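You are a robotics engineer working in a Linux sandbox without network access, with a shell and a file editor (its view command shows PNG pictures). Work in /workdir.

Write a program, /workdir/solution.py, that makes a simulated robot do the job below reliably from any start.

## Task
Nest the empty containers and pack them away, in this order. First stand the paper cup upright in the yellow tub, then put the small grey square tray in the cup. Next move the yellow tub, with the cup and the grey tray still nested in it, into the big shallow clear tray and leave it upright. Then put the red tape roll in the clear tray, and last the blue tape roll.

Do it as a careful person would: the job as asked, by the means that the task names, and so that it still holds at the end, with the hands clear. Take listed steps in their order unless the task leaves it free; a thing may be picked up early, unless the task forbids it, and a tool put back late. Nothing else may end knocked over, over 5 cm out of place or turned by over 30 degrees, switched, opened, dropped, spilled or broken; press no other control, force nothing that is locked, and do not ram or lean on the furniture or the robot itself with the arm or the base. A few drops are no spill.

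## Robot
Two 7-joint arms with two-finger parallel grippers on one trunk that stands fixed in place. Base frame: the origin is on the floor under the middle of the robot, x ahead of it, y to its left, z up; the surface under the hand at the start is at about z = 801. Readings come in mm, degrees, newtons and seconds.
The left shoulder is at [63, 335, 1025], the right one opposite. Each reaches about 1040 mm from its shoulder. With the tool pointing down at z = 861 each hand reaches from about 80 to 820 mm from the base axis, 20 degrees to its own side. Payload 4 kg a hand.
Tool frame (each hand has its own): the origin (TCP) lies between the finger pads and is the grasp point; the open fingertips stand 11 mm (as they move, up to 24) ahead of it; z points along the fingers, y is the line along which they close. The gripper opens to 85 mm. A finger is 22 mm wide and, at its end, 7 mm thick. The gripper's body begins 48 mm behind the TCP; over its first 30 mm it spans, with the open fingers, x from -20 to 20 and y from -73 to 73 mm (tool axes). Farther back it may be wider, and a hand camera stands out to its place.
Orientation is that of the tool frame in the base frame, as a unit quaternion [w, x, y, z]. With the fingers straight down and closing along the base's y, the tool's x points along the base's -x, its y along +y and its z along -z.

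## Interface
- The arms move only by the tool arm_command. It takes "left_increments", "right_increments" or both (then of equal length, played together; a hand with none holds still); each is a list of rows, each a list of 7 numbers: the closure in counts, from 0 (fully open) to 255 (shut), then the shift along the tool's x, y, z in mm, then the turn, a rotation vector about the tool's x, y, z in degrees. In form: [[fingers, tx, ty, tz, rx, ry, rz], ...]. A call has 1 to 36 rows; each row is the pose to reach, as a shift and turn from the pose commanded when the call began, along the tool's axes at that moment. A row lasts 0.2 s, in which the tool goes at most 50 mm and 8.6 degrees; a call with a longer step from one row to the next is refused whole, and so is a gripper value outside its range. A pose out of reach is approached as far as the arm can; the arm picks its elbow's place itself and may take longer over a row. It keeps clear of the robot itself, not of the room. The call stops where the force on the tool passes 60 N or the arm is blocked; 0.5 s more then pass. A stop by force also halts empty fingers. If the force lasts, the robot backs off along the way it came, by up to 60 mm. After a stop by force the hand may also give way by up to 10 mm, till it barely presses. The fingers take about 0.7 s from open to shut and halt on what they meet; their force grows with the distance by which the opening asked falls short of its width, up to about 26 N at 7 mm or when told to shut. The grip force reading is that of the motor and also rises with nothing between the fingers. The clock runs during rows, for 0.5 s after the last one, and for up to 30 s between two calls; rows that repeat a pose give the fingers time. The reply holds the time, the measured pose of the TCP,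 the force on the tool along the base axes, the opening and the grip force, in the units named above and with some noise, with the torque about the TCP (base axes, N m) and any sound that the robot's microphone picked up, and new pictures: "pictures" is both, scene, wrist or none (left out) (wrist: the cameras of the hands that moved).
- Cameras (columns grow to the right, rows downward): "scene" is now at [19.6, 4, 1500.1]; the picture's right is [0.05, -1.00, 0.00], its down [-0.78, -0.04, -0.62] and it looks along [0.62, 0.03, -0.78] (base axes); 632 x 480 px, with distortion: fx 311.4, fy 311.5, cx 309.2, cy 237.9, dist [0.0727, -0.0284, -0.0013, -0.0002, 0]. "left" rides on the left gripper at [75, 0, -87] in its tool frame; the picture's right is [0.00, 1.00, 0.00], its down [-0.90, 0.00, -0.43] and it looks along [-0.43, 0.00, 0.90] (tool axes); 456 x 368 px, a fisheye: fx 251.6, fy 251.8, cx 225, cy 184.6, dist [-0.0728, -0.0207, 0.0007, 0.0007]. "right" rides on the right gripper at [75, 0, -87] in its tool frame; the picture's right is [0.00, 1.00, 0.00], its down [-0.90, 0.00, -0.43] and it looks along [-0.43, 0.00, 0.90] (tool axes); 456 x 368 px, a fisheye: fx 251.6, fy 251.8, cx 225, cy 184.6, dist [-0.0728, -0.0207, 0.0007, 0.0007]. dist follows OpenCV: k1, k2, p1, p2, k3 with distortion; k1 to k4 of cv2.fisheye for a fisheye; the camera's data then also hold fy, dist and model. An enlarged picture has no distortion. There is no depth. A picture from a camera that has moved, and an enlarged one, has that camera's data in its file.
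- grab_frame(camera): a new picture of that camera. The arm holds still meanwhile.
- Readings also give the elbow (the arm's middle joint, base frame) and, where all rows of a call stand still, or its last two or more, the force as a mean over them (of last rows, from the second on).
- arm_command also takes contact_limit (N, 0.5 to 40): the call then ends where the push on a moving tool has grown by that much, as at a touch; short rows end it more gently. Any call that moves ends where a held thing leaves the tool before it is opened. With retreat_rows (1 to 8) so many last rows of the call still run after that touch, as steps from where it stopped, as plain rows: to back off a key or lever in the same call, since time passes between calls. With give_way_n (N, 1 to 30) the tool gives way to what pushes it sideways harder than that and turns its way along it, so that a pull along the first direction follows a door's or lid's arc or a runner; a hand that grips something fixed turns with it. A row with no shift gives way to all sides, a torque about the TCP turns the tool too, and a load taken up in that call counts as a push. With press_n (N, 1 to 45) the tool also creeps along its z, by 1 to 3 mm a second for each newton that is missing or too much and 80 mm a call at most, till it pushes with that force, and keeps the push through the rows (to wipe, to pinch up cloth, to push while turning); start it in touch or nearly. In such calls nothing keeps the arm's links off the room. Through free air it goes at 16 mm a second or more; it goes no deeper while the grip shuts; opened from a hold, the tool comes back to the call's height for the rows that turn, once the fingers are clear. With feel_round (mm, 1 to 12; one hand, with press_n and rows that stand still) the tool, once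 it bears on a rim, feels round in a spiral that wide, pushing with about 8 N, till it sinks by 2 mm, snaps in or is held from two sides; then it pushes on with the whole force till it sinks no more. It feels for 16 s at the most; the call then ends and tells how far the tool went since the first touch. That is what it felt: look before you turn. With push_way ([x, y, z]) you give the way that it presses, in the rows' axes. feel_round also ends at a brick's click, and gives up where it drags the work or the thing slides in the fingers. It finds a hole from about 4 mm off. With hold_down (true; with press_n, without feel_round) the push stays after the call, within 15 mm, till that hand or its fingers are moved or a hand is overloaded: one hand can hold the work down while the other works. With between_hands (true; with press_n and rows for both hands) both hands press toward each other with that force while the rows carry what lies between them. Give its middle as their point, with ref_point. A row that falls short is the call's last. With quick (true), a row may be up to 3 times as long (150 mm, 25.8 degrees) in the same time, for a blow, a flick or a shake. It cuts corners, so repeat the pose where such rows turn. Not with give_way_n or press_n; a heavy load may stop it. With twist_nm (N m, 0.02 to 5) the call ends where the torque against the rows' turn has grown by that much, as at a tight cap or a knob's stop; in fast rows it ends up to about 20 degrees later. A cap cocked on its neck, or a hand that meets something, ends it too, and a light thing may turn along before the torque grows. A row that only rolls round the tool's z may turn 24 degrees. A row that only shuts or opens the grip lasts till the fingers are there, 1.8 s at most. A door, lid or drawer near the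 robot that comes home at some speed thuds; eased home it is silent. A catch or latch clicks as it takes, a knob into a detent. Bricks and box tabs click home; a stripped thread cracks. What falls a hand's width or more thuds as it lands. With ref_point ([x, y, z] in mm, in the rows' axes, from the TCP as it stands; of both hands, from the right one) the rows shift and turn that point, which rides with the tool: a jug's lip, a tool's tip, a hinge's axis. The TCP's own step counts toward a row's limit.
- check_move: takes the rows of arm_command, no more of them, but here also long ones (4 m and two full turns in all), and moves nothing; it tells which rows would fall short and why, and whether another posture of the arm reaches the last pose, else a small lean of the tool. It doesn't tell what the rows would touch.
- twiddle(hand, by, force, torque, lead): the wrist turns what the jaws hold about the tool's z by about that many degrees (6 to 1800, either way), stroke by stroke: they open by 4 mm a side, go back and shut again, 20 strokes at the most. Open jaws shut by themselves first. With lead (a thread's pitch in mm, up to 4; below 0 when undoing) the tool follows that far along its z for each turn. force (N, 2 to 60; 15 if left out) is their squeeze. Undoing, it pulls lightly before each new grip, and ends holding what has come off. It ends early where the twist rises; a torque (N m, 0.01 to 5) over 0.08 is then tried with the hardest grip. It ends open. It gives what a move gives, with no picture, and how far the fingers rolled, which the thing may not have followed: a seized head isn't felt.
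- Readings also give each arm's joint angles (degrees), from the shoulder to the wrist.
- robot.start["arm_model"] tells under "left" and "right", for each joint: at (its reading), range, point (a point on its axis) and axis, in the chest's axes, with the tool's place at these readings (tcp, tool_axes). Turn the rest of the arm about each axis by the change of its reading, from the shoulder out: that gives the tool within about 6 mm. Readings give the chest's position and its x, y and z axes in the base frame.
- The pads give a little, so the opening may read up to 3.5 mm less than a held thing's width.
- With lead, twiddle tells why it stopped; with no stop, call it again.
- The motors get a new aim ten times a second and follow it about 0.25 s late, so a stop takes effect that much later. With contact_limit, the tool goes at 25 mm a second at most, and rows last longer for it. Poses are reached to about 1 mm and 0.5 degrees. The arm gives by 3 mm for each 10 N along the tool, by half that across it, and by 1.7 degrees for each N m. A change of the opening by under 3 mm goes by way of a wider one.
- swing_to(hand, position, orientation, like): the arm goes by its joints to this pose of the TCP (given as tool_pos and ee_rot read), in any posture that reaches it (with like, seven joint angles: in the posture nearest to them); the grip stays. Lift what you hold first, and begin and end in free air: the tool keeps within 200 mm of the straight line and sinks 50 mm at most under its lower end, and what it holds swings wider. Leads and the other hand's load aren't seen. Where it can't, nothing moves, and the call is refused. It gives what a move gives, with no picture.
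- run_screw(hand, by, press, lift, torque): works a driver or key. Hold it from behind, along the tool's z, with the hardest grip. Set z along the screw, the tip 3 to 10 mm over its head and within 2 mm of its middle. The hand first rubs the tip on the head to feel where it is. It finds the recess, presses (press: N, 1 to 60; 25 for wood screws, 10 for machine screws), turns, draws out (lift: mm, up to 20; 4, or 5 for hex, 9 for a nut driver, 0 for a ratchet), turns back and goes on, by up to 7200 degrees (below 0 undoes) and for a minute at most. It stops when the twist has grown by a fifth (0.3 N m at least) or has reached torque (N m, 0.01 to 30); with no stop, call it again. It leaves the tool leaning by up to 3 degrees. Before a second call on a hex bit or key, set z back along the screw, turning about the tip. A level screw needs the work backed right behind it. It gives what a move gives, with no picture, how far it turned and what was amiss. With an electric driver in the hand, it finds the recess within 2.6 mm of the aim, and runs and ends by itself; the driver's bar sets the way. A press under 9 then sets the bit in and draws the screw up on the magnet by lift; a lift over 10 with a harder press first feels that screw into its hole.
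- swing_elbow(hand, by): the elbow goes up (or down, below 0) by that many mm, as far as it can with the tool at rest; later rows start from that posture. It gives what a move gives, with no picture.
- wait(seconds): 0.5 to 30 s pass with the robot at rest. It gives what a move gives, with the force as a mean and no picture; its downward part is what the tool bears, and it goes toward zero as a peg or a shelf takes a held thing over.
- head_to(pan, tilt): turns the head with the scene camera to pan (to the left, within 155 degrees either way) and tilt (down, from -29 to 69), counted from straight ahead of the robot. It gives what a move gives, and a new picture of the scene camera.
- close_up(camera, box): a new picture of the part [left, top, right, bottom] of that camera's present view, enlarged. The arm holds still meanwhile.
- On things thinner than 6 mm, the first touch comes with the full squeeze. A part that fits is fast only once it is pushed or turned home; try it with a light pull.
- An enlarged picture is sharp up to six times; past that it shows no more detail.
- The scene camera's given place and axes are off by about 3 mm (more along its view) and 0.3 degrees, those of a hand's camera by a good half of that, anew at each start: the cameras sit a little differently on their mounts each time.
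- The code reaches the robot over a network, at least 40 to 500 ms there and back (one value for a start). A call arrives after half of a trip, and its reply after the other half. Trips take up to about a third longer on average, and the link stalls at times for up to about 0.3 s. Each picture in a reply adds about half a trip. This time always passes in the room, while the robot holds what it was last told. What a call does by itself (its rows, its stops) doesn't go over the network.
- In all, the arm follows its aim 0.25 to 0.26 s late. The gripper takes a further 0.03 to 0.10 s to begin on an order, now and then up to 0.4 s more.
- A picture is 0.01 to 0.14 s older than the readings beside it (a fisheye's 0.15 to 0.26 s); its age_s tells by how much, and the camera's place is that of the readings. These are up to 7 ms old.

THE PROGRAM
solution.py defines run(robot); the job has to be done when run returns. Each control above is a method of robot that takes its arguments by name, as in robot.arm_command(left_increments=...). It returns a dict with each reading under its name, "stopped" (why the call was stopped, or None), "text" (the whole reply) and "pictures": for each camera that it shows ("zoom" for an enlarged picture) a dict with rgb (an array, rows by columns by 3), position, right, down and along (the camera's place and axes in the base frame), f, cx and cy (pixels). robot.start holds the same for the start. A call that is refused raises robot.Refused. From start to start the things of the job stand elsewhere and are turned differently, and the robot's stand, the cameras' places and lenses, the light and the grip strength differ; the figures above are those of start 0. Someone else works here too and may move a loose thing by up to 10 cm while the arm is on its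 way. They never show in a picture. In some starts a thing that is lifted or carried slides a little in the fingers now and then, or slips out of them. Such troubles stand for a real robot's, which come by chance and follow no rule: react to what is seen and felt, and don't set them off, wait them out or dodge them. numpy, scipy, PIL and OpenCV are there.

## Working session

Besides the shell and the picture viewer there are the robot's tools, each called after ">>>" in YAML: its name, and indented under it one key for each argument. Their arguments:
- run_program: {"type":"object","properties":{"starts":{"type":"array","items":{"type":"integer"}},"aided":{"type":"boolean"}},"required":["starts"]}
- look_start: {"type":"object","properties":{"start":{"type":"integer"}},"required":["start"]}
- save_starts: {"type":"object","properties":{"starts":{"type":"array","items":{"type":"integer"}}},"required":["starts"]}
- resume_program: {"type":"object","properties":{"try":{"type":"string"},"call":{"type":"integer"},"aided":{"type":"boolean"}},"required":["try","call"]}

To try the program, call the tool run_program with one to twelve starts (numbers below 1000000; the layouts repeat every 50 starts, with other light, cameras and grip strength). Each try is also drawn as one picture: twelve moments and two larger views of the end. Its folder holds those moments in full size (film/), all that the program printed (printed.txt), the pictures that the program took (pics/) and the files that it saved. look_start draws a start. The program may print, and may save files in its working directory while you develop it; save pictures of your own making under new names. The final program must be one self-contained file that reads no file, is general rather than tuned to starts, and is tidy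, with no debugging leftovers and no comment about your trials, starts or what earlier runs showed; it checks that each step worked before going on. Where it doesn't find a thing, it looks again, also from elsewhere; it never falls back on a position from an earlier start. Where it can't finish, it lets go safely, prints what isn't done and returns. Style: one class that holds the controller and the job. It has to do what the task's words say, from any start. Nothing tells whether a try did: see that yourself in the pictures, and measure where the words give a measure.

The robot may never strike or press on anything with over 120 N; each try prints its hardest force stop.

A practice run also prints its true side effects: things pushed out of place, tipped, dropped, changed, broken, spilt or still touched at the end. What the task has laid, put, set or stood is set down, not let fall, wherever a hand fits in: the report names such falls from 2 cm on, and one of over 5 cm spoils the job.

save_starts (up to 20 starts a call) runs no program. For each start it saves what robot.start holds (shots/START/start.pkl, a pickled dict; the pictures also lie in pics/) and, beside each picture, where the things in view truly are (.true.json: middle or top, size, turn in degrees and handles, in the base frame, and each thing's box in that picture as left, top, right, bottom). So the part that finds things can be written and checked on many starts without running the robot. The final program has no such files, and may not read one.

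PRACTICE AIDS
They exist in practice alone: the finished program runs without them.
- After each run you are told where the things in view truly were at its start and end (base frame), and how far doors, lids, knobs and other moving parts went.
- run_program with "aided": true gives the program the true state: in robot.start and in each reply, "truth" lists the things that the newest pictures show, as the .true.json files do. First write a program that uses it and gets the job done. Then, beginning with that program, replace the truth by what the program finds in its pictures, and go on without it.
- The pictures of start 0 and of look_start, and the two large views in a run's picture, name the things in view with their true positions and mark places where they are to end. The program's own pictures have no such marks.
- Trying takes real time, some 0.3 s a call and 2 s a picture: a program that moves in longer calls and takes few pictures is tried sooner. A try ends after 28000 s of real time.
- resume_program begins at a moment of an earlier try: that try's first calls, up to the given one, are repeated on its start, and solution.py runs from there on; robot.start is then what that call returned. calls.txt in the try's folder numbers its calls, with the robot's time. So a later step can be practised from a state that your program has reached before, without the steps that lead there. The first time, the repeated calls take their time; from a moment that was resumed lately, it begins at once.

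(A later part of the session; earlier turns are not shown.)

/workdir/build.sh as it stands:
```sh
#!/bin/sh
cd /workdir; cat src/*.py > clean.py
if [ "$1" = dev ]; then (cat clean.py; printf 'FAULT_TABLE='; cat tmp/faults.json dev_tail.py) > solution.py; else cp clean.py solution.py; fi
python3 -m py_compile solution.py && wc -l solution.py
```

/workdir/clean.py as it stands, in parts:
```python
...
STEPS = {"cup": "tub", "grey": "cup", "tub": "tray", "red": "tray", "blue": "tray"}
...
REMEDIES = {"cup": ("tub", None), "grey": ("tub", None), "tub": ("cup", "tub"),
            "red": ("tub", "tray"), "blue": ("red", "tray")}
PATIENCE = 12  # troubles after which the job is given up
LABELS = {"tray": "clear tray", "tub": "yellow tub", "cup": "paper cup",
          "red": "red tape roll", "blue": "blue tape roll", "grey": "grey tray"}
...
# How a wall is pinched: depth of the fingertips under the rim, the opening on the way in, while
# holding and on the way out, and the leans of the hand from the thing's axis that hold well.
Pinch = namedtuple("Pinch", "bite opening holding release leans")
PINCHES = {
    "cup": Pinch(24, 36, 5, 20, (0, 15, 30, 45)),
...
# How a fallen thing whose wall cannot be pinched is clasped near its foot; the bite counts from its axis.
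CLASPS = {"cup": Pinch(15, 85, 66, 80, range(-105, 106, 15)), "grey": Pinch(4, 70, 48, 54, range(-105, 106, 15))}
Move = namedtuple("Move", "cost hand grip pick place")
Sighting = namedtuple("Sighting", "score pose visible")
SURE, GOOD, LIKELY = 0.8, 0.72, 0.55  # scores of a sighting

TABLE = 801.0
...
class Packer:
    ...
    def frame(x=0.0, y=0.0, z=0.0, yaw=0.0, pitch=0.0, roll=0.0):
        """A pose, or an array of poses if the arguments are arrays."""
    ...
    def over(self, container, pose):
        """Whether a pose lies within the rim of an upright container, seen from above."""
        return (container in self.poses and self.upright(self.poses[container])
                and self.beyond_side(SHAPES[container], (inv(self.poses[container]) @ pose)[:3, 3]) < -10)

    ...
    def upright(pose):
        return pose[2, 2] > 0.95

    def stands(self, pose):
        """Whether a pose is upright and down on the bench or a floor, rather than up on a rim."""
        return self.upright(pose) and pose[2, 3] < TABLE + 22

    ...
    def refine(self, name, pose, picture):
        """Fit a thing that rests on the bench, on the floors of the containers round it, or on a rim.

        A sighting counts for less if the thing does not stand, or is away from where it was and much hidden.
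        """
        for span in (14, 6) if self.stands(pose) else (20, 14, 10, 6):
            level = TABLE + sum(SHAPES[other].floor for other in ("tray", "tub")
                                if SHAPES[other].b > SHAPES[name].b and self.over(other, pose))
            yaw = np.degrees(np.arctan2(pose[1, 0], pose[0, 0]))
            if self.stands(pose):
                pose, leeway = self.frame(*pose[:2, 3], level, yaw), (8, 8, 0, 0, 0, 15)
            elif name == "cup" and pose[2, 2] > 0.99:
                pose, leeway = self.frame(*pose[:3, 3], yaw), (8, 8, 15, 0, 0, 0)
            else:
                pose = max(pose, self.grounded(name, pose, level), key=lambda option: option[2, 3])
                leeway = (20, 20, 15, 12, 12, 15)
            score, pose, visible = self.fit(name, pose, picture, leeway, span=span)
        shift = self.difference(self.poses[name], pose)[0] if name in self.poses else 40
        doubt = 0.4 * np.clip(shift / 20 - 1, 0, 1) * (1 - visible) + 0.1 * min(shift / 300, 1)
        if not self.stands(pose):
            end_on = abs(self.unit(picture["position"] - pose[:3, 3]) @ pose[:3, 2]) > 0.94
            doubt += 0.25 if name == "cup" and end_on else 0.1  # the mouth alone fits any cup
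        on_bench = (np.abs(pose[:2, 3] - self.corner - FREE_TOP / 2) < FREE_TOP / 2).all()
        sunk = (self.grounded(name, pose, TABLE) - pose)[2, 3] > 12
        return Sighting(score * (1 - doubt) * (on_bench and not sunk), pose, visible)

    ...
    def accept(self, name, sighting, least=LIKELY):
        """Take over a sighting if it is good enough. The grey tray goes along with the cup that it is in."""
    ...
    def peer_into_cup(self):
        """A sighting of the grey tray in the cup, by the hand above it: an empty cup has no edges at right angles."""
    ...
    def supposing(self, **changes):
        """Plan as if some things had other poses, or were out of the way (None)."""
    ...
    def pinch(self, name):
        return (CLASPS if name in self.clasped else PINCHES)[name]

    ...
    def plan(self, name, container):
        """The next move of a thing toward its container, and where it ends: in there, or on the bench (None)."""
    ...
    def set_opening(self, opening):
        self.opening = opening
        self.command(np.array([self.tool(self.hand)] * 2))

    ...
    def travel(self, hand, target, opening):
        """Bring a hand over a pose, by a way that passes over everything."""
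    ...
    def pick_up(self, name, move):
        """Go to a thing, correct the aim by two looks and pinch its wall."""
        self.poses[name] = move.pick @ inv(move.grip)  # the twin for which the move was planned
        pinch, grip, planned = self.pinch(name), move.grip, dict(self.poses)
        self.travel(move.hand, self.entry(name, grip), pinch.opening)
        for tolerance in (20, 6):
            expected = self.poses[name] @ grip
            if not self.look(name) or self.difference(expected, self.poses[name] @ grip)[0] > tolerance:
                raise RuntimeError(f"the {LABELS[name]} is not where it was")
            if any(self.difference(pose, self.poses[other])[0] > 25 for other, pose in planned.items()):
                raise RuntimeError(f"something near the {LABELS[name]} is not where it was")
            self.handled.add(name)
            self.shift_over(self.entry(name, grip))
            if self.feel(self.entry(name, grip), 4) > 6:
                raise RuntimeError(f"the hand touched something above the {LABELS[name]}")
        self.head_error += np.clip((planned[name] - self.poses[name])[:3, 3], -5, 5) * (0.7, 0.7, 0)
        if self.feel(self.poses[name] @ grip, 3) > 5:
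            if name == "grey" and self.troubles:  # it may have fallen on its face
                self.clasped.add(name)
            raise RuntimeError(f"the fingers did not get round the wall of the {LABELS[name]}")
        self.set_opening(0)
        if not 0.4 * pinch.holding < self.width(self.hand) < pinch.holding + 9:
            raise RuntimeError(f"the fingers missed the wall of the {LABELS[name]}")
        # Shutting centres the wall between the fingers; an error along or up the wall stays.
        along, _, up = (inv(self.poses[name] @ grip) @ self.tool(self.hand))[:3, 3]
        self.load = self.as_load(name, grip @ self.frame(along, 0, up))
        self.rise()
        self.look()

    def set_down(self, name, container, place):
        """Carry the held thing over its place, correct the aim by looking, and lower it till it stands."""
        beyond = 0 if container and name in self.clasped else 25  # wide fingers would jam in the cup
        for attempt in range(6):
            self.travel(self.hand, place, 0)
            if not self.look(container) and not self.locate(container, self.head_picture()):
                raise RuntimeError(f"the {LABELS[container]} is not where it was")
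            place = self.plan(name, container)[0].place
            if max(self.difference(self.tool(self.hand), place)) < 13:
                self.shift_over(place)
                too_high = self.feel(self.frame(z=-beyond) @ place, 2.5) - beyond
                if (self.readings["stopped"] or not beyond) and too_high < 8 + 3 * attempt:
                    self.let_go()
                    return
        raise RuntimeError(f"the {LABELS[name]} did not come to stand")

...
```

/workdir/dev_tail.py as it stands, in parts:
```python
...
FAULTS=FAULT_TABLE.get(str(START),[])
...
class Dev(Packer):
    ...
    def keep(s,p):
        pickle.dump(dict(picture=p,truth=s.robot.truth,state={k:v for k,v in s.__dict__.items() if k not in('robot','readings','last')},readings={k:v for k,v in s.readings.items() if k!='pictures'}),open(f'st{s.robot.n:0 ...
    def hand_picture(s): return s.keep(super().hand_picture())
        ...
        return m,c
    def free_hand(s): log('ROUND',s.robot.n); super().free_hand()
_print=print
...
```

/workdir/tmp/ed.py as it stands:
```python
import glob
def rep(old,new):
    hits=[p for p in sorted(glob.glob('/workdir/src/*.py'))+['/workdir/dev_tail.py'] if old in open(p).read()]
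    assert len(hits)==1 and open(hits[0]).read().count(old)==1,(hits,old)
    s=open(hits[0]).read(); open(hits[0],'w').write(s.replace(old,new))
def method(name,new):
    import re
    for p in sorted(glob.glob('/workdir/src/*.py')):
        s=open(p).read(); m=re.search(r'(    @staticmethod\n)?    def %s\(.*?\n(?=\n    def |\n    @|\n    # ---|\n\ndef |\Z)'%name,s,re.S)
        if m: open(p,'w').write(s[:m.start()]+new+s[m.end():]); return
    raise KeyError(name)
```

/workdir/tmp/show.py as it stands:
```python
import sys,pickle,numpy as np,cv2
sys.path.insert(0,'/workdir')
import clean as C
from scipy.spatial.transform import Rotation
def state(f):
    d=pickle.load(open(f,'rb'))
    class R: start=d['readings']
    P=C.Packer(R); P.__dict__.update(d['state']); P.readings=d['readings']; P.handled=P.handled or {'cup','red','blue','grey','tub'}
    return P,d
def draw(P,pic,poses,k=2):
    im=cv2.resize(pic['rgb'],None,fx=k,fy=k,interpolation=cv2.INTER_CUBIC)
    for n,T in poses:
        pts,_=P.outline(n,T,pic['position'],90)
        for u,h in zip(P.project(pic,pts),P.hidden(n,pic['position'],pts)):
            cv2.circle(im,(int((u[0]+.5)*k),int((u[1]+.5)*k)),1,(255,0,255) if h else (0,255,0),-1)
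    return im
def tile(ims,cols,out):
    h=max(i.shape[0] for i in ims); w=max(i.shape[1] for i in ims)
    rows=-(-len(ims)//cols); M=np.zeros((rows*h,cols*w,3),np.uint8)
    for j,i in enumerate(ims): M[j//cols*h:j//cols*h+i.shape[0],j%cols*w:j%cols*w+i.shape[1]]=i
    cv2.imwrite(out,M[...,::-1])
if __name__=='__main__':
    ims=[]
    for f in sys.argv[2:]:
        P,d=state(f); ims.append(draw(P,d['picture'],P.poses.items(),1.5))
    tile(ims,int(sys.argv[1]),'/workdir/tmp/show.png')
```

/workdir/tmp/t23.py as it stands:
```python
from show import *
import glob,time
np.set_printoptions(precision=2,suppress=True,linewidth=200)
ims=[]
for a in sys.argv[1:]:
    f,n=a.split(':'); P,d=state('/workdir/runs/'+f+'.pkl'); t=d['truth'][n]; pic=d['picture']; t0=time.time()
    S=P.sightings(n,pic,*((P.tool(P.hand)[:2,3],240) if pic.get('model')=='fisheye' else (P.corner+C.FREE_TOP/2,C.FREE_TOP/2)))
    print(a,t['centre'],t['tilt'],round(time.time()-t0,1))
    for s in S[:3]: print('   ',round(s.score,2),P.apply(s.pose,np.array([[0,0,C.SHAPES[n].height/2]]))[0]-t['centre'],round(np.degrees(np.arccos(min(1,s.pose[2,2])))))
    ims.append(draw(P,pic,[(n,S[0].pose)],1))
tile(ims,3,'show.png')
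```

```bash
cd /workdir && grep -v '^  #' runs/020_start212/log.txt | grep -E 'cup|INJ' | sed -n 5,22p | cut -c1-150; echo; grep -v '^  #' runs/020_start218/log.txt | grep -E 'grey|INJ|PEER' | sed -n 5,30p | cut -c1-150; echo; grep -v '^  #' runs/020_start215/log.txt | sed -n '/INJECT/,$p' | grep -E 'cup|tub|INJ' | head -24 | cut -c1-150; echo;  grep -v '^  #' runs/020_start219/log.txt | sed -n '/INJECT/,$p' | grep -E 'PLAN|!!|INJ' | cut -c1-150
```

```text
  load#23 cup q0.88 before [ 467.1 -375.1  889.5] ERR [-0.9 -1.1 -0.5] yaw 0.0 tilt 0/0 after [ 467.8 -374.6  890.1] ERR [-0.2 -0.6  0.1] yaw 0.0 tilt
INJECT cup [ 511.2 -223.4  996.5]
!! Looking again: the paper cup slipped out of the fingers.
  see#36 head cup q0.52 NO [ 394.2 -454.   892.1] ERR [313.2 -83.  855.1] yaw 0.0 tilt 41/82
  see#44 head cup q0.55 NO [ 413.3 -462.3  856.6] ERR [332.3 -91.3 819.6] yaw 0.0 tilt 112/82
  see#49 head cup q0.57 ok [ 411.8 -466.6  858.1] ERR [330.8 -95.6 821.1] yaw 0.0 tilt 113/82
  see#74 right cup q0.65 ok [ 630.3 -359.1  852.3] ERR [549.3  11.9 815.3] yaw 0.0 tilt 51/82
PLAN#74 cup->None left cost 38 lean 8 pick [ 590.5 -354.   910. ] place [579.1 113.2 913. ] 5.8s
  see#81 left cup q0.48 NO [ 634.2 -363.2  845.6] ERR [553.2   7.8 808.6] yaw 0.0 tilt 56/82
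!! Looking again: the paper cup is not where it was.
  see#91 head cup q0.53 NO [ 389.1 -448.8  901. ] ERR [308.1 -77.8 864. ] yaw 0.0 tilt 37/82
  see#99 head cup q0.52 NO [ 413.7 -461.9  856.5] ERR [332.7 -90.9 819.5] yaw 0.0 tilt 113/82
  see#104 head cup q0.52 NO [ 384.9 -448.5  906.5] ERR [303.9 -77.5 869.5] yaw 0.0 tilt 35/82
  see#131 right cup q0.70 ok [ 630.9 -358.8  852.3] ERR [549.9  12.2 815.3] yaw 0.0 tilt 51/82
PLAN#131 cup->None left cost 38 lean 8 pick [ 594.2 -354.1  912.1] place [579.1 113.2 913. ] 6.7s
  see#138 left cup q0.52 NO [ 549.6 -473.   847.6] ERR [ 468.6 -102.   810.6] yaw 0.0 tilt 62/82
!! Looking again: the paper cup is not where it was.
  see#148 head cup q0.53 NO [ 413.  -464.6  857.4] ERR [332.  -93.6 820.4] yaw 0.0 tilt 112/82

  see#56 left grey q0.92 ok [581.1 383.6 809. ] ERR [ 0.1 -0.4  0. ] yaw 1.5 tilt 0/0
  load#63 grey q0.92 before [580.7 382.7 841.1] ERR [-0.3  0.7 -0.9] yaw 0.4 tilt 0/0 after [580.7 382.7 841.1] ERR [-0.3  0.7 -0.9] yaw 0.4 tilt 0/0
INJECT grey [573.8 165.8 985.3]
!! Looking again: the grey tray slipped out of the fingers.
  see#79 head grey q0.71 ok [633.8 185.1 868.8] ERR [ 55.8  17.1 -57.2] yaw 37.2 tilt 85/0
  PEER
  see#86 left grey q0.81 ok [577.1 169.1 908.7] ERR [ -0.9   1.1 -17.3] yaw -2.1 tilt 26/0
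PLAN#86 grey->None left cost 113 lean 24 pick [579.7 146.1 932.7] place [447.  -20.5 833.4] 0.1s
  see#89 left grey q0.81 ok [577.  170.3 912.7] ERR [ -1.    2.3 -13.3] yaw -5.4 tilt 27/0
  see#93 left grey q0.78 ok [575.6 171.3 915.8] ERR [ -2.4   3.3 -10.2] yaw -8.2 tilt 29/0
!! Looking again: the fingers did not get round the wall of the grey tray.
  see#106 head grey q0.85 ok [609.2 181.1 896.6] ERR [ 31.2  13.1 -29.4] yaw -1.4 tilt 17/0
  PEER
  see#110 left grey q0.89 ok [562.3 141.5 869. ] ERR [-15.7 -26.5 -57. ] yaw -0.7 tilt 0/0
!! cup>tub:r17 grey>cup:l12 DROP grey>None:l24 tub>tray:r22 red>tray:l40 blue>tray:l40 | corner [ 336.9 -422. ] room 106 j5 25.4

INJECT tub [745.5 -63.2 952.3]
!! Looking again: the yellow tub slipped out of the fingers.
  see#101 head tub q0.84 ok [ 831.7 -117.   849.5] ERR [ 3.7  0.  -5.5] yaw -0.2 tilt 89/90
  see#105 head cup q0.45 NO [ 404.3 -335.2  847.8] ERR [-456.7 -168.2    3.8] yaw 0.0 tilt 69/84
  see#112 head cup q0.44 NO [ 405.7 -337.3  844.5] ERR [-455.3 -170.3    0.5] yaw 0.0 tilt 69/84
  see#117 head cup q0.45 NO [ 402.1 -333.4  852.2] ERR [-458.9 -166.4    8.2] yaw 0.0 tilt 70/84
  see#121 right tub q0.88 ok [ 829.1 -115.7  854.7] ERR [ 1.1  1.3 -0.3] yaw 0.5 tilt 90/90
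  see#146 right cup q0.69 ok [ 394.2 -327.1  853.5] ERR [-466.8 -160.1    9.5] yaw 0.0 tilt 56/84
PLAN#146 cup->None right cost 30 lean 25 pick [ 409.8 -280.6  906.9] place [521.4 -72.9 915.4] 0.3s
  see#150 right cup q0.57 ok [ 382.6 -335.5  837.7] ERR [-478.4 -168.5   -6.3] yaw 0.0 tilt 86/84
!! Looking again: something near the paper cup is not where it was.
  see#155 head tub q0.89 ok [ 832.8 -117.6  847.7] ERR [ 4.8 -0.6 -7.3] yaw -1.1 tilt 90/90
  see#159 head cup q0.42 NO [ 409.2 -329.1  849.2] ERR [-451.8 -162.1    5.2] yaw 0.0 tilt 70/84
  see#170 head cup q0.47 NO [ 405.6 -337.   844.3] ERR [-455.4 -170.     0.3] yaw 0.0 tilt 69/84
  see#175 head cup q0.50 NO [ 402.7 -333.7  851.4] ERR [-458.3 -166.7    7.4] yaw 0.0 tilt 70/84
  see#179 right tub q0.88 ok [ 828.5 -114.7  854.5] ERR [ 0.5  2.3 -0.5] yaw 0.7 tilt 91/90
  see#204 right cup q0.70 ok [ 393.6 -326.2  852.3] ERR [-467.4 -159.2    8.3] yaw 0.0 tilt 55/84
PLAN#204 cup->None right cost 29 lean 25 pick [ 411.6 -277.5  903. ] place [521.4 -72.9 915.4] 0.3s
  see#208 right cup q0.56 ok [ 382.8 -336.9  832.3] ERR [-478.2 -169.9  -11.7] yaw 0.0 tilt 82/84
!! Looking again: something near the paper cup is not where it was.
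  see#212 head tub q0.85 ok [ 835.7 -117.9  845.9] ERR [ 7.7 -0.9 -9.1] yaw -0.8 tilt 90/90
  see#216 head cup q0.48 NO [ 404.9 -334.6  848.9] ERR [-456.1 -167.6    4.9] yaw 0.0 tilt 70/84
  see#227 head cup q0.47 NO [ 404.3 -337.5  844. ] ERR [-456.7 -170.5   -0. ] yaw 0.0 tilt 68/84
  see#236 head cup q0.50 NO [ 402.7 -333.2  851.8] ERR [-458.3 -166.2    7.8] yaw 0.0 tilt 70/84

INJECT tub [812.8  -1.6 950.6]
!! Looking again: the yellow tub slipped out of the fingers.
!! The yellow tub fell into its place and stays there, since no hand gets at it.
PLAN#114 red->tray right cost 120 lean 47 pick [713.  176.6 851.6] place [ 956.5 -137.5  855.6] 0.3s
!! Looking again: the red tape roll slipped out of the fingers.
PLAN#140 red->tray right cost 122 lean 47 pick [779.7 133.8 851.6] place [ 958.5 -137.6  855.6] 0.8s
PLAN#159 red->tray right cost 160 lean 47 pick [ 958.5 -137.1  975.4] place [ 815.4 -191.   855.4] 0.3s
PLAN#162 red->tray right cost 113 lean 47 pick [ 815.2 -190.2  999.5] place [ 814.8 -190.3  855.1] 0.3s
PLAN#176 blue->None left cost 108 lean 30 pick [ 510.8 -354.1  834.3] place [747.  246.2 834.3] 0.7s
PLAN#197 blue->None left cost 27 lean 26 pick [745.7 244.5 865.1] place [747.9 245.7 834.4] 0.1s
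PLAN#210 blue->tray right cost 316 lean 47 pick [762.2 157.9 832.4] place [ 975.  -128.1  836.4] 0.3s
!! Looking again: no clear way into the clear tray.
PLAN#229 blue->None right cost 68 lean 43 pick [ 974.8 -129.6  939.1] place [757.5 156.7 833.5] 0.1s
PLAN#233 blue->None right cost 23 lean 39 pick [756.6 155.9 866.3] place [757.8 156.7 834.7] 0.1s
PLAN#246 blue->tray right cost 321 lean 47 pick [766.5 160.5 832.4] place [ 976.2 -128.2  836.4] 0.2s
!! Looking again: the blue tape roll slipped out of the fingers.
PLAN#273 blue->tray right cost 322 lean 47 pick [795.2 120.3 832.4] place [ 976.5 -128.8  836.4] 0.2s
!! Looking again: the blue tape roll slipped out of the fingers.
PLAN#296 blue->tray right cost 331 lean 47 pick [800.5 117.9 832.4] place [ 976.8 -128.4  836.4] 0.2s
PLAN#315 blue->tray right cost 238 lean 47 pick [ 977.1 -127.1  940. ] place [ 967.7 -133.2  836.8] 0.1s
!! cup>tub:r17 grey>cup:l12 tub>tray:l43 DROP red>tray:r47 red>tray:r47 blue>None:l30 blue>tray:r47 blue>tray:r47 blue>tray:r47 blue>tray:r47 | corner
```

```bash
cd /workdir/tmp && cat > e34.py <<'EOF'
from ed import *
method('advance','''    def remedy(self, name):
        """What to move, and into what, for a thing that has no clear way to its place."""
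        self.troubles += 1
        if name in CLASPS.keys() - self.clasped and not self.upright(self.poses[name]):
            self.clasped.add(name)
            return name, None
        self.clasped.discard(name)
        if name in self.dropped and self.troubles > PATIENCE / 3:
            self.dropped.remove(name)
            raise RuntimeError(f"the {LABELS[name]} has fallen, and no hand gets at it to set it down anew")
        return REMEDIES[name]

    def advance(self, name):
        """Move a thing toward its container, or else first move what stands in the way of that."""
        container = STEPS[name]
        if container != "tray" and not self.upright(self.poses[container]):
            name, container = container, None
        try:
            move, container = self.plan(name, container)
        except RuntimeError:
            name, container = self.remedy(name)
            move, container = self.plan(name, container)
        self.pick_up(name, move)
        self.set_down(name, container, move.place)
        if container == "cup" and not self.accept(name, self.peer_into_cup(), SURE):
            del self.poses[name]
            raise RuntimeError("the grey tray is not seen in the cup")
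''')
rep('PATIENCE = 12','PATIENCE = 18')
rep('''            doubt += 0.25 if name == "cup" and end_on else 0.1  # the mouth alone fits any cup
''','''            doubt += 0.25 if name == "cup" and end_on else 0.1  # the mouth alone fits any cup
            doubt += 0.25 * (name == "cup" and (self.over("red", pose) or self.over("blue", pose)))  # and so does a core
''')
rep('''    def free_hand(s): log''','''    def advance(s,n):
        if FAULTS and FAULTS[0]==['lay',n]:
            FAULTS.pop(0); g,gr=s.goals,s.grips
            def goals(n,c):
                s.clasped.add(n)
                with s.supposing(**{n:s.frame(pitch=90)}): G,k=g(n,c)
                s.clasped.clear(); ok=np.abs(G[:,0,2])<.6
                return G[ok],k[ok]
            def grips(n):
                with s.supposing(**{n:s.frame(pitch=90)}): return gr(n)
            s.goals,s.grips=goals,grips
            try: m,_=s.plan(n,None); s.pick_up(n,m); s.set_down(n,None,m.place); s.clasped.add(n); s.story.append('LAID')
            finally: del s.goals,s.grips
        else: super().advance(n)
    def free_hand(s): log''')
rep("('robot','readings','last')","('robot','readings','last','goals','grips')")
EOF
python3 e34.py && cd .. && echo '{"251":[["lay","cup"]],"254":[["lay","grey"]],"257":[["lay","cup"],["lay","grey"]],"258":[["lay","cup"],["lay","grey"]],"219":[["tub",110]],"266":[["tub",60]],"259":[["tub",40]]}' > tmp/faults.json && ./build.sh dev && cd tmp && python3 t23.py 020_start212/st074:cup 020_start215/st146:cup 020_start215/st121:cup 020_start215/st099:cup; ls ../runs/020_start215/*.pkl | sed -n 15,32p | tr '\n' ' '
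```

```text
1211 solution.py
020_start212/st074:cup [81.0, -371.0, 37.0] 82 2.3
    0.44 [830.4  -41.72 849.72] 44
    0.41 [880.57 -44.7  848.64] 73
    0.38 [837.83 -67.86 809.77] 70
020_start215/st146:cup [861.0, -167.0, 844.0] 84 2.3
    0.48 [-22.51 -62.03  16.6 ] 87
    0.46 [  42.14 -284.24   22.32] 50
    0.46 [ 204.23 -253.52   29.9 ] 85
020_start215/st121:cup [861.0, -167.0, 844.0] 84 2.4
    0.49 [ 24.14 -62.38  18.24] 81
    0.46 [ 21.65 -69.75  10.54] 67
    0.44 [ -2.17 -35.6   10.6 ] 72
020_start215/st099:cup [861.0, -167.0, 844.0] 84 4.4
    0.57 [-459.44 -162.97    6.54] 63
    0.57 [-459.68 -167.3     5.68] 63
    0.51 [-463.77 -150.2    36.25] 79
../runs/020_start215/st089.pkl ../runs/020_start215/st099.pkl ../runs/020_start215/st108.pkl ../runs/020_start215/st113.pkl ../runs/020_start215/st121.pkl ../runs/020_start215/st124.pkl ../runs/020_start215/st130.pkl ../runs/020_start215/st133.pkl ../runs/020_start215/st136.pkl ../runs/020_start215/st139.pkl ../runs/020_start215/st143.pkl ../runs/020_start215/st146.pkl ../runs/020_start215/st150.pkl ../runs/020_start215/st153.pkl ../runs/020_start215/st166.pkl ../runs/020_start215/st171.pkl ../runs/020_start215/st179.pkl ../runs/020_start215/st183.pkl 
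```

>>> run_program:
  starts: [251,254,257,258,219,266,259]
  aided: true

```text
start 251: the program ran to its end; ended at 2816 s after 1409 calls; force stops 0; side effects: cup tipped; cup broken; picture: runs/021_start251/film.png
truly, at the start (base frame, mm): paper cup middle [538.0, -162.0, 858.0], turned 27.0 degrees; count tub top [588.0, 69.0, 805.0], turned 14.0 degrees; bracket tray middle [462.0, 63.0, 809.0], turned -41.0 degrees; yellow parts tub middle [588.0, 69.0, 829.0], turned 14.0 degrees; tub tray top [986.0, -238.0, 805.0], turned 108.0 degrees; tape roll middle [684.0, 381.0, 825.0], turned -18.0 degrees; clear top tray middle [986.0, -238.0, 832.0], turned 108.0 degrees; masking tape middle [550.0, -355.0, 814.0], turned -22.0 degrees; long spacer block middle [646.0, -486.0, 825.0], turned -90.0 degrees
truly, at the end (base frame, mm): paper cup middle [700.0, -151.0, 838.0], turned -73.0 degrees; count tub top [588.0, 69.0, 805.0], turned 14.0 degrees; bracket tray middle [748.0, 198.0, 809.0], turned -1.0 degrees; yellow parts tub middle [588.0, 69.0, 829.0], turned 14.0 degrees; tub tray top [986.0, -238.0, 805.0], turned 108.0 degrees; tape roll middle [684.0, 381.0, 825.0], turned -18.0 degrees; clear top tray middle [986.0, -238.0, 832.0], turned 108.0 degrees; masking tape middle [550.0, -355.0, 814.0], turned -22.0 degrees
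Looking again: the fingers did not get round the wall of the paper cup.
Looking again: the paper cup is not where it was.
Looking again: the paper cup is not where it was.
Looking again: the paper cup is not where it was.
Looking again: the paper cup is not where it was.
Looking again: the paper cup is not where it was.
Looking again: the paper cup is not where it was.
Looking again: the paper cup is not where it was.
Looking again: the paper cup is not where it was.
Looking again: the paper cup is not where it was.
Looking again: the grey tray did not come to stand.
Looking again: the grey tray did not come to stand.
Looking again: the grey tray did not come to stand.
Looking again: the left arm was stopped on its way.
Looking again: the grey tray is not where it was.
Looking again: the paper cup is not where it was.
Looking again: the paper cup is not where it was.
Looking again: the grey tray did not come to stand.
Not done: the grey tray has not been stood in the paper cup.
Not done: the yellow tub has not been stood in the clear tray.
Not done: the red tape roll has not been stood in the clear tray.
Not done: the blue tape roll has not been stood in the clear tray.
cup>None:r37 LAID CUP>None:r45 CUP>None:r45 grey>cup:l12 cup>None:l25 cup>None:r37 cup>None:r25 cup>None:r25 cup>None:l25 cup>None:l14 cup>None:l14 cup>None:r25 grey>cup:l12 grey>cup:l12 grey>cup:l12 grey>None:l48 cup>None:r25 cup>None:l25 grey>cup:l12 | corner [ 376. -412.] room 120 j5 52.8

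start 254: the program ran to its end; ended at 473 s after 305 calls; force stops 0; side effects: none; picture: runs/021_start254/film.png
truly, at the start (base frame, mm): paper cup middle [481.0, -162.0, 858.0], turned 22.0 degrees; count tub top [507.0, -27.0, 805.0], turned -2.0 degrees; bracket tray middle [593.0, 172.0, 809.0], turned 43.0 degrees; yellow parts tub middle [507.0, -27.0, 829.0], turned -2.0 degrees; tub tray top [860.0, -158.0, 805.0], turned -114.0 degrees; tape roll middle [711.0, 301.0, 825.0], turned -82.0 degrees; clear top tray middle [860.0, -158.0, 832.0], turned -114.0 degrees; masking tape middle [425.0, -307.0, 814.0], turned 77.0 degrees
truly, at the end (base frame, mm): paper cup middle [898.0, -70.0, 866.0], turned 36.0 degrees; count tub top [880.0, -75.0, 809.0], turned 5.0 degrees; bracket tray middle [898.0, -70.0, 874.0], turned 103.0 degrees; yellow parts tub middle [880.0, -75.0, 833.0], turned 5.0 degrees; tub tray top [860.0, -158.0, 805.0], turned -114.0 degrees; tape roll middle [899.0, -200.0, 829.0], turned -116.0 degrees; clear top tray middle [860.0, -158.0, 832.0], turned -114.0 degrees; masking tape middle [784.0, -228.0, 818.0], turned 102.0 degrees
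cup>tub:r17 grey>None:r48 LAID GREY>None:l45 grey>None:l36 grey>cup:l12 tub>tray:r29 red>tray:r47 blue>tray:r15 | corner [ 336.9 -408. ] room 87 j5 49.3

start 257: the program ran to its end; ended at 1338 s after 779 calls; force stops 0; side effects: cup tipped; cup broken; picture: runs/021_start257/film.png
truly, at the start (base frame, mm): paper cup middle [437.0, -351.0, 858.0], turned -124.0 degrees; count tub top [603.0, -122.0, 805.0], turned 89.0 degrees; bracket tray middle [584.0, 227.0, 809.0], turned 179.0 degrees; yellow parts tub middle [603.0, -122.0, 829.0], turned 89.0 degrees; tub tray top [918.0, -59.0, 805.0], turned -155.0 degrees; tape roll middle [736.0, 238.0, 825.0], turned 86.0 degrees; clear top tray middle [918.0, -59.0, 832.0], turned -155.0 degrees; masking tape middle [409.0, -165.0, 814.0], turned -44.0 degrees
truly, at the end (base frame, mm): paper cup middle [689.0, 56.0, 826.0], turned 118.0 degrees; count tub top [560.0, 51.0, 805.0], turned 120.0 degrees; bracket tray middle [584.0, 227.0, 809.0], turned 179.0 degrees; yellow parts tub middle [560.0, 51.0, 829.0], turned 120.0 degrees; tub tray top [918.0, -59.0, 805.0], turned -155.0 degrees; tape roll middle [736.0, 238.0, 825.0], turned 86.0 degrees; clear top tray middle [918.0, -59.0, 832.0], turned -155.0 degrees; masking tape middle [409.0, -165.0, 814.0], turned -44.0 degrees
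Looking again: no clear way to move the paper cup.
Looking again: the paper cup is not where it was.
Looking again: no clear way to move the paper cup.
Looking again: no clear way to move the paper cup.
Looking again: no clear way to move the paper cup.
Looking again: no clear way to move the paper cup.
Looking again: no clear way to move the paper cup.
Not done: the paper cup has not been stood in the yellow tub.
Not done: the grey tray has not been stood in the paper cup.
Not done: the yellow tub has not been stood in the clear tray.
Not done: the red tape roll has not been stood in the clear tray.
Not done: the blue tape roll has not been stood in the clear tray.
cup>None:r37 LAID CUP>None:r45 tub>None:r15 cup>None:r37 tub>None:r15 tub>None:r15 tub>None:r15 tub>None:r15 | corner [ 341.3 -428. ] room 126 j5 31.0

start 258: the program ran to its end; ended at 2753 s after 1495 calls; force stops 0; side effects: cup tipped; cup broken; picture: runs/021_start258/film.png
truly, at the start (base frame, mm): paper cup middle [416.0, -127.0, 858.0], turned -104.0 degrees; count tub top [597.0, -45.0, 805.0], turned 168.0 degrees; bracket tray middle [383.0, 1.0, 809.0], turned -94.0 degrees; yellow parts tub middle [597.0, -45.0, 829.0], turned 168.0 degrees; tub tray top [915.0, -209.0, 805.0], turned -165.0 degrees; tape roll middle [767.0, 174.0, 825.0], turned 7.0 degrees; clear top tray middle [915.0, -209.0, 832.0], turned -165.0 degrees; masking tape middle [466.0, -417.0, 814.0], turned 9.0 degrees
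truly, at the end (base frame, mm): paper cup middle [629.0, -255.0, 821.0], turned 113.0 degrees; count tub top [601.0, -53.0, 805.0], turned 170.0 degrees; bracket tray middle [560.0, 149.0, 809.0], turned -120.0 degrees; yellow parts tub middle [601.0, -53.0, 829.0], turned 170.0 degrees; tub tray top [915.0, -209.0, 805.0], turned -165.0 degrees; tape roll middle [767.0, 174.0, 825.0], turned 7.0 degrees; clear top tray middle [915.0, -209.0, 832.0], turned -165.0 degrees; masking tape middle [466.0, -417.0, 814.0], turned 9.0 degrees
Looking again: the paper cup is not found.
Looking again: the paper cup is not where it was.
Looking again: the paper cup is not where it was.
Looking again: the paper cup is not where it was.
Looking again: the paper cup is not where it was.
Looking again: the paper cup is not where it was.
Looking again: the paper cup is not where it was.
Looking again: the paper cup is not where it was.
Looking again: the paper cup is not where it was.
Looking again: the paper cup is not where it was.
Looking again: the paper cup is not where it was.
Looking again: the paper cup is not where it was.
Looking again: the paper cup is not where it was.
Looking again: the paper cup is not where it was.
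Looking again: the paper cup is not where it was.
Looking again: the paper cup is not where it was.
Not done: the paper cup has not been stood in the yellow tub.
Not done: the grey tray has not been stood in the paper cup.
Not done: the yellow tub has not been stood in the clear tray.
Not done: the red tape roll has not been stood in the clear tray.
Not done: the blue tape roll has not been stood in the clear tray.
cup>None:r37 LAID CUP>None:r45 CUP>None:r105 grey>None:r36 LAID GREY>cup:l15 CUP>None:r90 grey>cup:l12 CUP>None:r90 CUP>None:l90 grey>cup:l12 grey>cup:l12 CUP>None:r90 grey>cup:l12 grey>cup:l12 grey>cup:l12 CUP>None:r105 CUP>None:r90 CUP>None:r90 | corner [ 341.3 -472. ] room 109 j5 42.0

start 219: the program ran to its end; ended at 536 s after 262 calls; force stops 0; side effects: none; picture: runs/021_start219/film.png
truly, at the start (base frame, mm): paper cup middle [644.0, -365.0, 858.0], turned -59.0 degrees; count tub top [507.0, -25.0, 805.0], turned -35.0 degrees; bracket tray middle [480.0, 122.0, 809.0], turned 85.0 degrees; yellow parts tub middle [507.0, -25.0, 829.0], turned -35.0 degrees; tub tray top [915.0, -77.0, 805.0], turned -160.0 degrees; tape roll middle [698.0, 208.0, 825.0], turned 134.0 degrees; clear top tray middle [915.0, -77.0, 832.0], turned -160.0 degrees; masking tape middle [475.0, -385.0, 814.0], turned -21.0 degrees
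truly, at the end (base frame, mm): paper cup middle [964.0, -46.0, 866.0], turned 1.0 degrees; count tub top [941.0, -47.0, 809.0], turned 5.0 degrees; bracket tray middle [963.0, -46.0, 873.0], turned 37.0 degrees; yellow parts tub middle [941.0, -47.0, 833.0], turned 5.0 degrees; tub tray top [915.0, -77.0, 805.0], turned -160.0 degrees; tape roll middle [813.0, -45.0, 829.0], turned 114.0 degrees; clear top tray middle [915.0, -77.0, 832.0], turned -160.0 degrees; masking tape middle [833.0, -163.0, 818.0], turned 19.0 degrees
Looking again: the yellow tub slipped out of the fingers.
Looking again: the yellow tub slipped out of the fingers.
cup>tub:r17 grey>cup:l12 tub>tray:l43 DROP tub>tray:r36 cup>tub:r45 tub>tray:r36 red>tray:r30 blue>tray:r15 | corner [ 371.6 -470. ] room 118 j5 21.0

start 266: the program ran to its end; ended at 680 s after 429 calls; force stops 0; side effects: none; picture: runs/021_start266/film.png
truly, at the start (base frame, mm): paper cup middle [571.0, -169.0, 858.0], turned 19.0 degrees; count tub top [498.0, 36.0, 805.0], turned 71.0 degrees; bracket tray middle [464.0, 212.0, 809.0], turned 119.0 degrees; yellow parts tub middle [498.0, 36.0, 829.0], turned 71.0 degrees; tub tray top [811.0, -203.0, 805.0], turned -91.0 degrees; tape roll middle [636.0, 328.0, 825.0], turned -166.0 degrees; clear top tray middle [811.0, -203.0, 832.0], turned -91.0 degrees; masking tape middle [418.0, -193.0, 814.0], turned 70.0 degrees
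truly, at the end (base frame, mm): paper cup middle [812.0, -105.0, 866.0], turned -12.0 degrees; count tub top [794.0, -107.0, 809.0], turned 0.0 degrees; bracket tray middle [812.0, -105.0, 872.0], turned 139.0 degrees; yellow parts tub middle [794.0, -107.0, 833.0], turned 0.0 degrees; tub tray top [811.0, -203.0, 805.0], turned -91.0 degrees; tape roll middle [864.0, -241.0, 829.0], turned 150.0 degrees; clear top tray middle [811.0, -203.0, 832.0], turned -91.0 degrees; masking tape middle [757.0, -308.0, 818.0], turned 53.0 degrees
Looking again: the yellow tub slipped out of the fingers.
Looking again: no clear way into the yellow tub.
Looking again: the paper cup did not come to stand.
Looking again: the paper cup did not come to stand.
cup>tub:r17 grey>cup:l12 tub>tray:r15 DROP cup>tub:r31 cup>tub:r31 cup>tub:r31 tub>tray:r22 red>tray:r40 blue>tray:r15 | corner [ 343.4 -424. ] room 96 j5 23.2

start 259: the program ran to its end; ended at 747 s after 394 calls; force stops 0; side effects: yellow parts tub was let fall 5 cm into its place; picture: runs/021_start259/film.png
truly, at the start (base frame, mm): paper cup middle [566.0, -204.0, 858.0], turned -130.0 degrees; count tub top [484.0, 14.0, 805.0], turned -180.0 degrees; bracket tray middle [546.0, 157.0, 809.0], turned -150.0 degrees; yellow parts tub middle [484.0, 14.0, 829.0], turned -180.0 degrees; tub tray top [925.0, -246.0, 805.0], turned -92.0 degrees; tape roll middle [830.0, 135.0, 825.0], turned 54.0 degrees; clear top tray middle [925.0, -246.0, 832.0], turned -92.0 degrees; masking tape middle [476.0, -374.0, 814.0], turned -111.0 degrees
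truly, at the end (base frame, mm): paper cup middle [923.0, -152.0, 866.0], turned -157.0 degrees; count tub top [898.0, -149.0, 809.0], turned 178.0 degrees; bracket tray middle [924.0, -152.0, 871.0], turned -131.0 degrees; yellow parts tub middle [898.0, -149.0, 833.0], turned 178.0 degrees; tub tray top [925.0, -246.0, 805.0], turned -92.0 degrees; tape roll middle [976.0, -285.0, 829.0], turned 8.0 degrees; clear top tray middle [925.0, -246.0, 832.0], turned -92.0 degrees; masking tape middle [867.0, -351.0, 818.0], turned -69.0 degrees
Looking again: the yellow tub slipped out of the fingers.
Looking again: the paper cup slipped out of the fingers.
Looking again: the red tape roll slipped out of the fingers.
cup>tub:r17 grey>cup:l12 tub>tray:r22 DROP tub>None:r60 cup>None:l48 cup>None:l37 cup>tub:l31 tub>tray:r29 red>tray:r47 red>tray:r47 blue>tray:r30 | corner [ 334.7 -460. ] room 101 j5 63.5
```

```bash
cd /workdir && for r in 251 257 258; do grep -E 'PLAN|n2 cl ' runs/021_start$r/log.txt | sed -n 1,16p | sed -E 's/ +/ /g' | grep -E 'PLAN|w[3-7]' | cut -c1-100 | sed -n 3,9p; echo; done; sed -n '/INJECT/,$p' runs/021_start266/log.txt | grep -E 'PLAN|!!|stopped|load#|(right|left) (tub|cup)' | head -42 | sed -E 's/ +/ /g; s/q\[.*t[0-9.]+ stopped.*/STOP/' | cut -c1-170
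```

```text
 #22 arm_com right n2 cl [ 499. -144. 947.] w6.9 F[0.6, 0.8, -0.8] q[ 33 47 -11 65 30 98 22] stray 3
PLAN#29 cup->None right cost 70 lean 37 pick [702.6 125. 891. ] place [703.6 124.5 852.2] 0.1s
PLAN#47 cup->None right cost 47 lean 45 pick [784.2 166.9 842.2] place [ 719.6 -157.1 841. ] 6.7s
PLAN#75 cup->None right cost 45 lean 45 pick [767.5 174.4 841.3] place [ 719.6 -157.1 841. ] 7.0s
 #90 arm_com right n2 cl [762.6 170.6 849.5] w52.5 F[-0.2, -0.6, 2.0] q[35 76 -7 15 9 62 20] stray 1
PLAN#97 cup->None right cost 8 lean 45 pick [ 718.3 -157.8 873.5] place [ 718.8 -157.3 843. ] 0.2s
PLAN#102 cup->None right cost 8 lean 45 pick [ 719. -157.3 876.2] place [ 718.8 -157.3 843. ] 0.2s

 #21 arm_com right n2 cl [ 417.8 -314. 946.3] w7.4 F[-0.1, -0.6, -0.7] q[14 36 -3 86 17 91 9] stray 
PLAN#27 cup->None right cost 60 lean 37 pick [416.8 125.3 880.6] place [420.5 126.7 851.5] 0.1s
PLAN#44 cup->None right cost 53 lean 45 pick [482.1 162.2 842.2] place [684.9 92.9 841. ] 8.4s
 #58 arm_com right n2 cl [476.2 161.3 848.5] w50.3 F[0.0, -1.8, 4.2] q[ 44 43 -13 90 31 26 -31] stra
PLAN#65 cup->None right cost 17 lean 45 pick [682.9 95.1 870.5] place [685.2 93. 842.9] 0.1s
 #68 arm_com right n2 cl [685.6 91.2 875.2] w36.6 F[0.3, -0.9, 0.2] q[ 43 49 5 75 28 24 -48] stray 9
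PLAN#70 cup->None right cost 16 lean 45 pick [685.8 91.6 876.1] place [685.2 93. 842.9] 0.1s

 #22 arm_com right n2 cl [ 382.5 -103.2 916. ] w6.4 F[-0.2, 0.8, -0.4] q[ 38 44 -14 78 21 94 1] stra
 #23 arm_com right n2 cl [ 381.6 -101.9 947.1] w6.4 F[-0.4, -0.4, -0.4] q[ 38 42 -14 76 21 98 2] str
PLAN#31 cup->None right cost 57 lean 38 pick [466. 123.3 891.3] place [468.3 124.4 852.7] 0.1s
PLAN#50 cup->None right cost 51 lean 45 pick [549.8 170.6 841.9] place [ 634.9 -207.1 841. ] 9.0s
 #67 arm_com right n2 cl [545.1 167.4 850.1] w51.2 F[-1.5, -1.5, 4.9] q[ 37 48 -15 80 20 27 -32] str
PLAN#75 cup->None right cost 16 lean 45 pick [ 631.9 -205.4 874.1] place [ 633.6 -207.4 843.2] 0.1s
PLAN#80 cup->None right cost 15 lean 45 pick [ 633.3 -206.7 874.8] place [ 633.6 -207.4 843.2] 0.1s

!! Looking again: the yellow tub slipped out of the fingers.
 see#118 right tub q0.77 ok [701.1 -64.2 865.4] ERR [-24.9 -7.2 -25.6] yaw -8.5 tilt 98/0
 see#121 right cup q0.75 ok [743.1 -50.4 924.2] ERR [ 0.1 -0.4 0.2] yaw 0.0 tilt 0/0
!! Looking again: no clear way into the yellow tub.
 see#133 right tub q0.83 ok [725. -56.4 890.2] ERR [-1. 0.6 -0.8] yaw -0.1 tilt 2/0
 see#136 right cup q0.75 ok [743.2 -50.5 924.3] ERR [ 0.2 -0.5 0.3] yaw 0.0 tilt 0/0
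PLAN#136 cup->tub right cost 35 lean 31 pick [715.5 -17.6 982.5] place [716.9 -20.3 981.6] 10.0s
 see#139 right tub q0.90 ok [724.9 -56.5 890.6] ERR [-1.1 0.5 -0.4] yaw -0.0 tilt 2/0
 see#139 right cup q0.75 ok [742.9 -50.1 924.4] ERR [-0.1 -0.1 0.4] yaw 0.0 tilt 0/0
 see#143 right tub q0.90 ok [725.2 -56.7 890.6] ERR [-0.8 0.3 -0.4] yaw -0.1 tilt 1/0
 see#143 right cup q0.75 ok [743. -50.3 924. ] ERR [-0. -0.3 0. ] yaw 0.0 tilt 0/0
 load#150 cup q0.99 before [ 742.4 -49.8 1002.9] ERR [-1.6 -1.8 -0.1] yaw 0.0 tilt 0/1 after [ 744.3 -48.5 1002.7] ERR [ 0.3 -0.5 -0.3] yaw 0.0 tilt 0/1
 see#150 right tub q0.46 NO [736.9 -56.5 832.5] ERR [ 10.9 0.5 -58.5] yaw 1.6 tilt 0/0
 load#153 cup q1.00 before [ 744.8 -52.1 1000.6] ERR [-0.2 -0.1 -0.4] yaw 0.0 tilt 2/2 after [ 744.7 -52.2 1000.5] ERR [-0.3 -0.2 -0.5] yaw 0.0 tilt 2/2
 see#153 right tub q0.53 NO [734.5 -54. 832.5] ERR [ 8.5 3. -58.5] yaw -0.9 tilt 0/0
 see#155 right tub q0.89 ok [741.3 -58. 874.1] ERR [ 15.3 -1. -16.9] yaw 0.5 tilt 0/0
PLAN#155 cup->tub right cost 10 lean 31 pick [ 717.3 -20.7 1061.8] place [730.2 -21.8 967.3] 0.0s
 #157 arm_com right n36 cl2.5 [729.8 -21.5 984.1] w5.7 F[-0.1, -0.4, 1.3] STOP
 load#160 cup q1.00 before [758. -52.6 985.9] ERR [ 0. 0.4 -1.1] yaw 0.0 tilt 1/0 after [758.2 -52.5 986.5] ERR [ 0.2 0.5 -0.5] yaw 0.0 tilt 1/0
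 see#160 right tub q0.56 ok [759.2 -62.1 832.5] ERR [ 26.2 -7.1 -58.5] yaw 88.3 tilt 0/0
PLAN#160 cup->tub right cost 10 lean 31 pick [ 729.6 -21.4 1046.9] place [726.3 -13. 925.1] 0.1s
 #162 arm_com right n36 cl2.5 [726.5 -13.6 984.2] w5.7 F[-0.1, 0.7, 0.4] STOP
 load#165 cup q1.00 before [754.2 -44.3 952.1] ERR [ 0.2 -0.3 0.1] yaw 0.0 tilt 0/0 after [754.1 -44.4 951.9] ERR [ 0.1 -0.4 -0.1] yaw 0.0 tilt 0/0
 see#165 right tub q0.40 NO [759.5 -63.6 832.5] ERR [ 26.5 -8.6 -58.5] yaw 85.9 tilt 0/0
 see#167 right tub q0.89 ok [751.3 -56.6 872.1] ERR [ 18.3 -1.6 -18.9] yaw 0.7 tilt 1/0
PLAN#167 cup->tub right cost 13 lean 31 pick [ 726. -12.8 1012.4] place [738. -21.5 965. ] 0.2s
 load#170 cup q1.00 before [768.5 -52.5 985.1] ERR [-0.5 -0.5 0.1] yaw 0.0 tilt 1/1 after [768.5 -52.5 984.9] ERR [-0.5 -0.5 -0.1] yaw 0.0 tilt 1/1
 see#170 right tub q0.53 NO [757.7 -61.9 832.5] ERR [ 24.7 -6.9 -58.5] yaw 87.7 tilt 0/0
 see#172 right tub q0.90 ok [752.8 -56.7 870.8] ERR [ 19.8 -1.7 -20.2] yaw 0.9 tilt 0/0
PLAN#172 cup->tub right cost 3 lean 31 pick [ 737.9 -22.3 1045.1] place [739.3 -21.5 963.8] 0.0s
 #174 arm_com right n36 cl2.5 [ 740. -21.3 1033.7] w5.7 F[0.0, -0.1, -0.3] STOP
 load#177 cup q1.00 before [768.7 -52. 984.5] ERR [-0.3 -1. -0.5] yaw 0.0 tilt 0/1 after [768.6 -52.1 984.8] ERR [-0.4 -1.1 -0.2] yaw 0.0 tilt 0/1
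 see#177 right tub q0.49 NO [757.3 -62.3 832.5] ERR [ 24.3 -7.3 -58.5] yaw 88.3 tilt 0/0
 see#179 right tub q0.90 ok [752.2 -56.6 871.2] ERR [ 19.2 -1.6 -19.8] yaw 0.9 tilt 0/0
PLAN#179 cup->tub right cost 3 lean 31 pick [ 738.5 -21.9 1044.9] place [739.1 -21.5 964. ] 0.0s
 #181 arm_com right n36 cl2.5 [ 739.3 -21.5 1033.8] w5.7 F[0.1, 0.3, 1.2] STOP
 load#184 cup q1.00 before [768.7 -51.5 984. ] ERR [-0.3 -0.5 -0. ] yaw 0.0 tilt 0/1 after [768.7 -51.5 983.9] ERR [-0.3 -0.5 -0.1] yaw 0.0 tilt 0/1
 see#184 right tub q0.53 NO [756.4 -62. 832.5] ERR [ 23.4 -7. -58.5] yaw 87.2 tilt 0/0
 see#186 right tub q0.90 ok [752.2 -56.7 871.3] ERR [ 19.2 -1.7 -19.7] yaw 0.9 tilt 0/0
PLAN#186 cup->tub right cost 3 lean 31 pick [ 738.6 -21.3 1044.1] place [739. -21.6 964.2] 0.1s
 #188 arm_com right n35 cl2.5 [ 739.7 -21. 1033.9] w5.7 F[0.3, 0.5, 1.1] STOP
!! Looking again: the paper cup did not come to stand.
```

```bash
cd /workdir/tmp && cat > e35.py <<'EOF'
from ed import *
rep('''if container != "tray" and not self.upright(self.poses[container]):''','''if container != "tray" and not self.stands(self.poses[container]):''')
rep('''# holding and on the way out, and the leans of the hand from the thing's axis that hold well.
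Pinch = namedtuple("Pinch", "bite opening holding release leans")
''','''# holding and on the way out, the leans of the hand from the thing's axis that hold well, and the
# opening to ask for in order to hold.
Pinch = namedtuple("Pinch", "bite opening holding release leans shut", defaults=[0])
''')
rep('''CLASPS = {"cup": Pinch(15, 85, 66, 80, range(-105, 106, 15)), "grey": Pinch(4, 70, 48, 54, range(-105, 106, 15))}
''','''CLASPS = {
    "cup": Pinch(15, 85, 68, 80, range(-105, 106, 15), shut=67),  # gently, since paper crushes
    "grey": Pinch(4, 70, 48, 54, range(-105, 106, 15)),
}
''')
rep("self.set_opening(0)","self.set_opening(pinch.shut)")
rep("self.travel(self.hand, place, 0)","self.travel(self.hand, place, self.opening)")
EOF
python3 e35.py && cd .. && ./build.sh dev
```

```text
1215 solution.py
```

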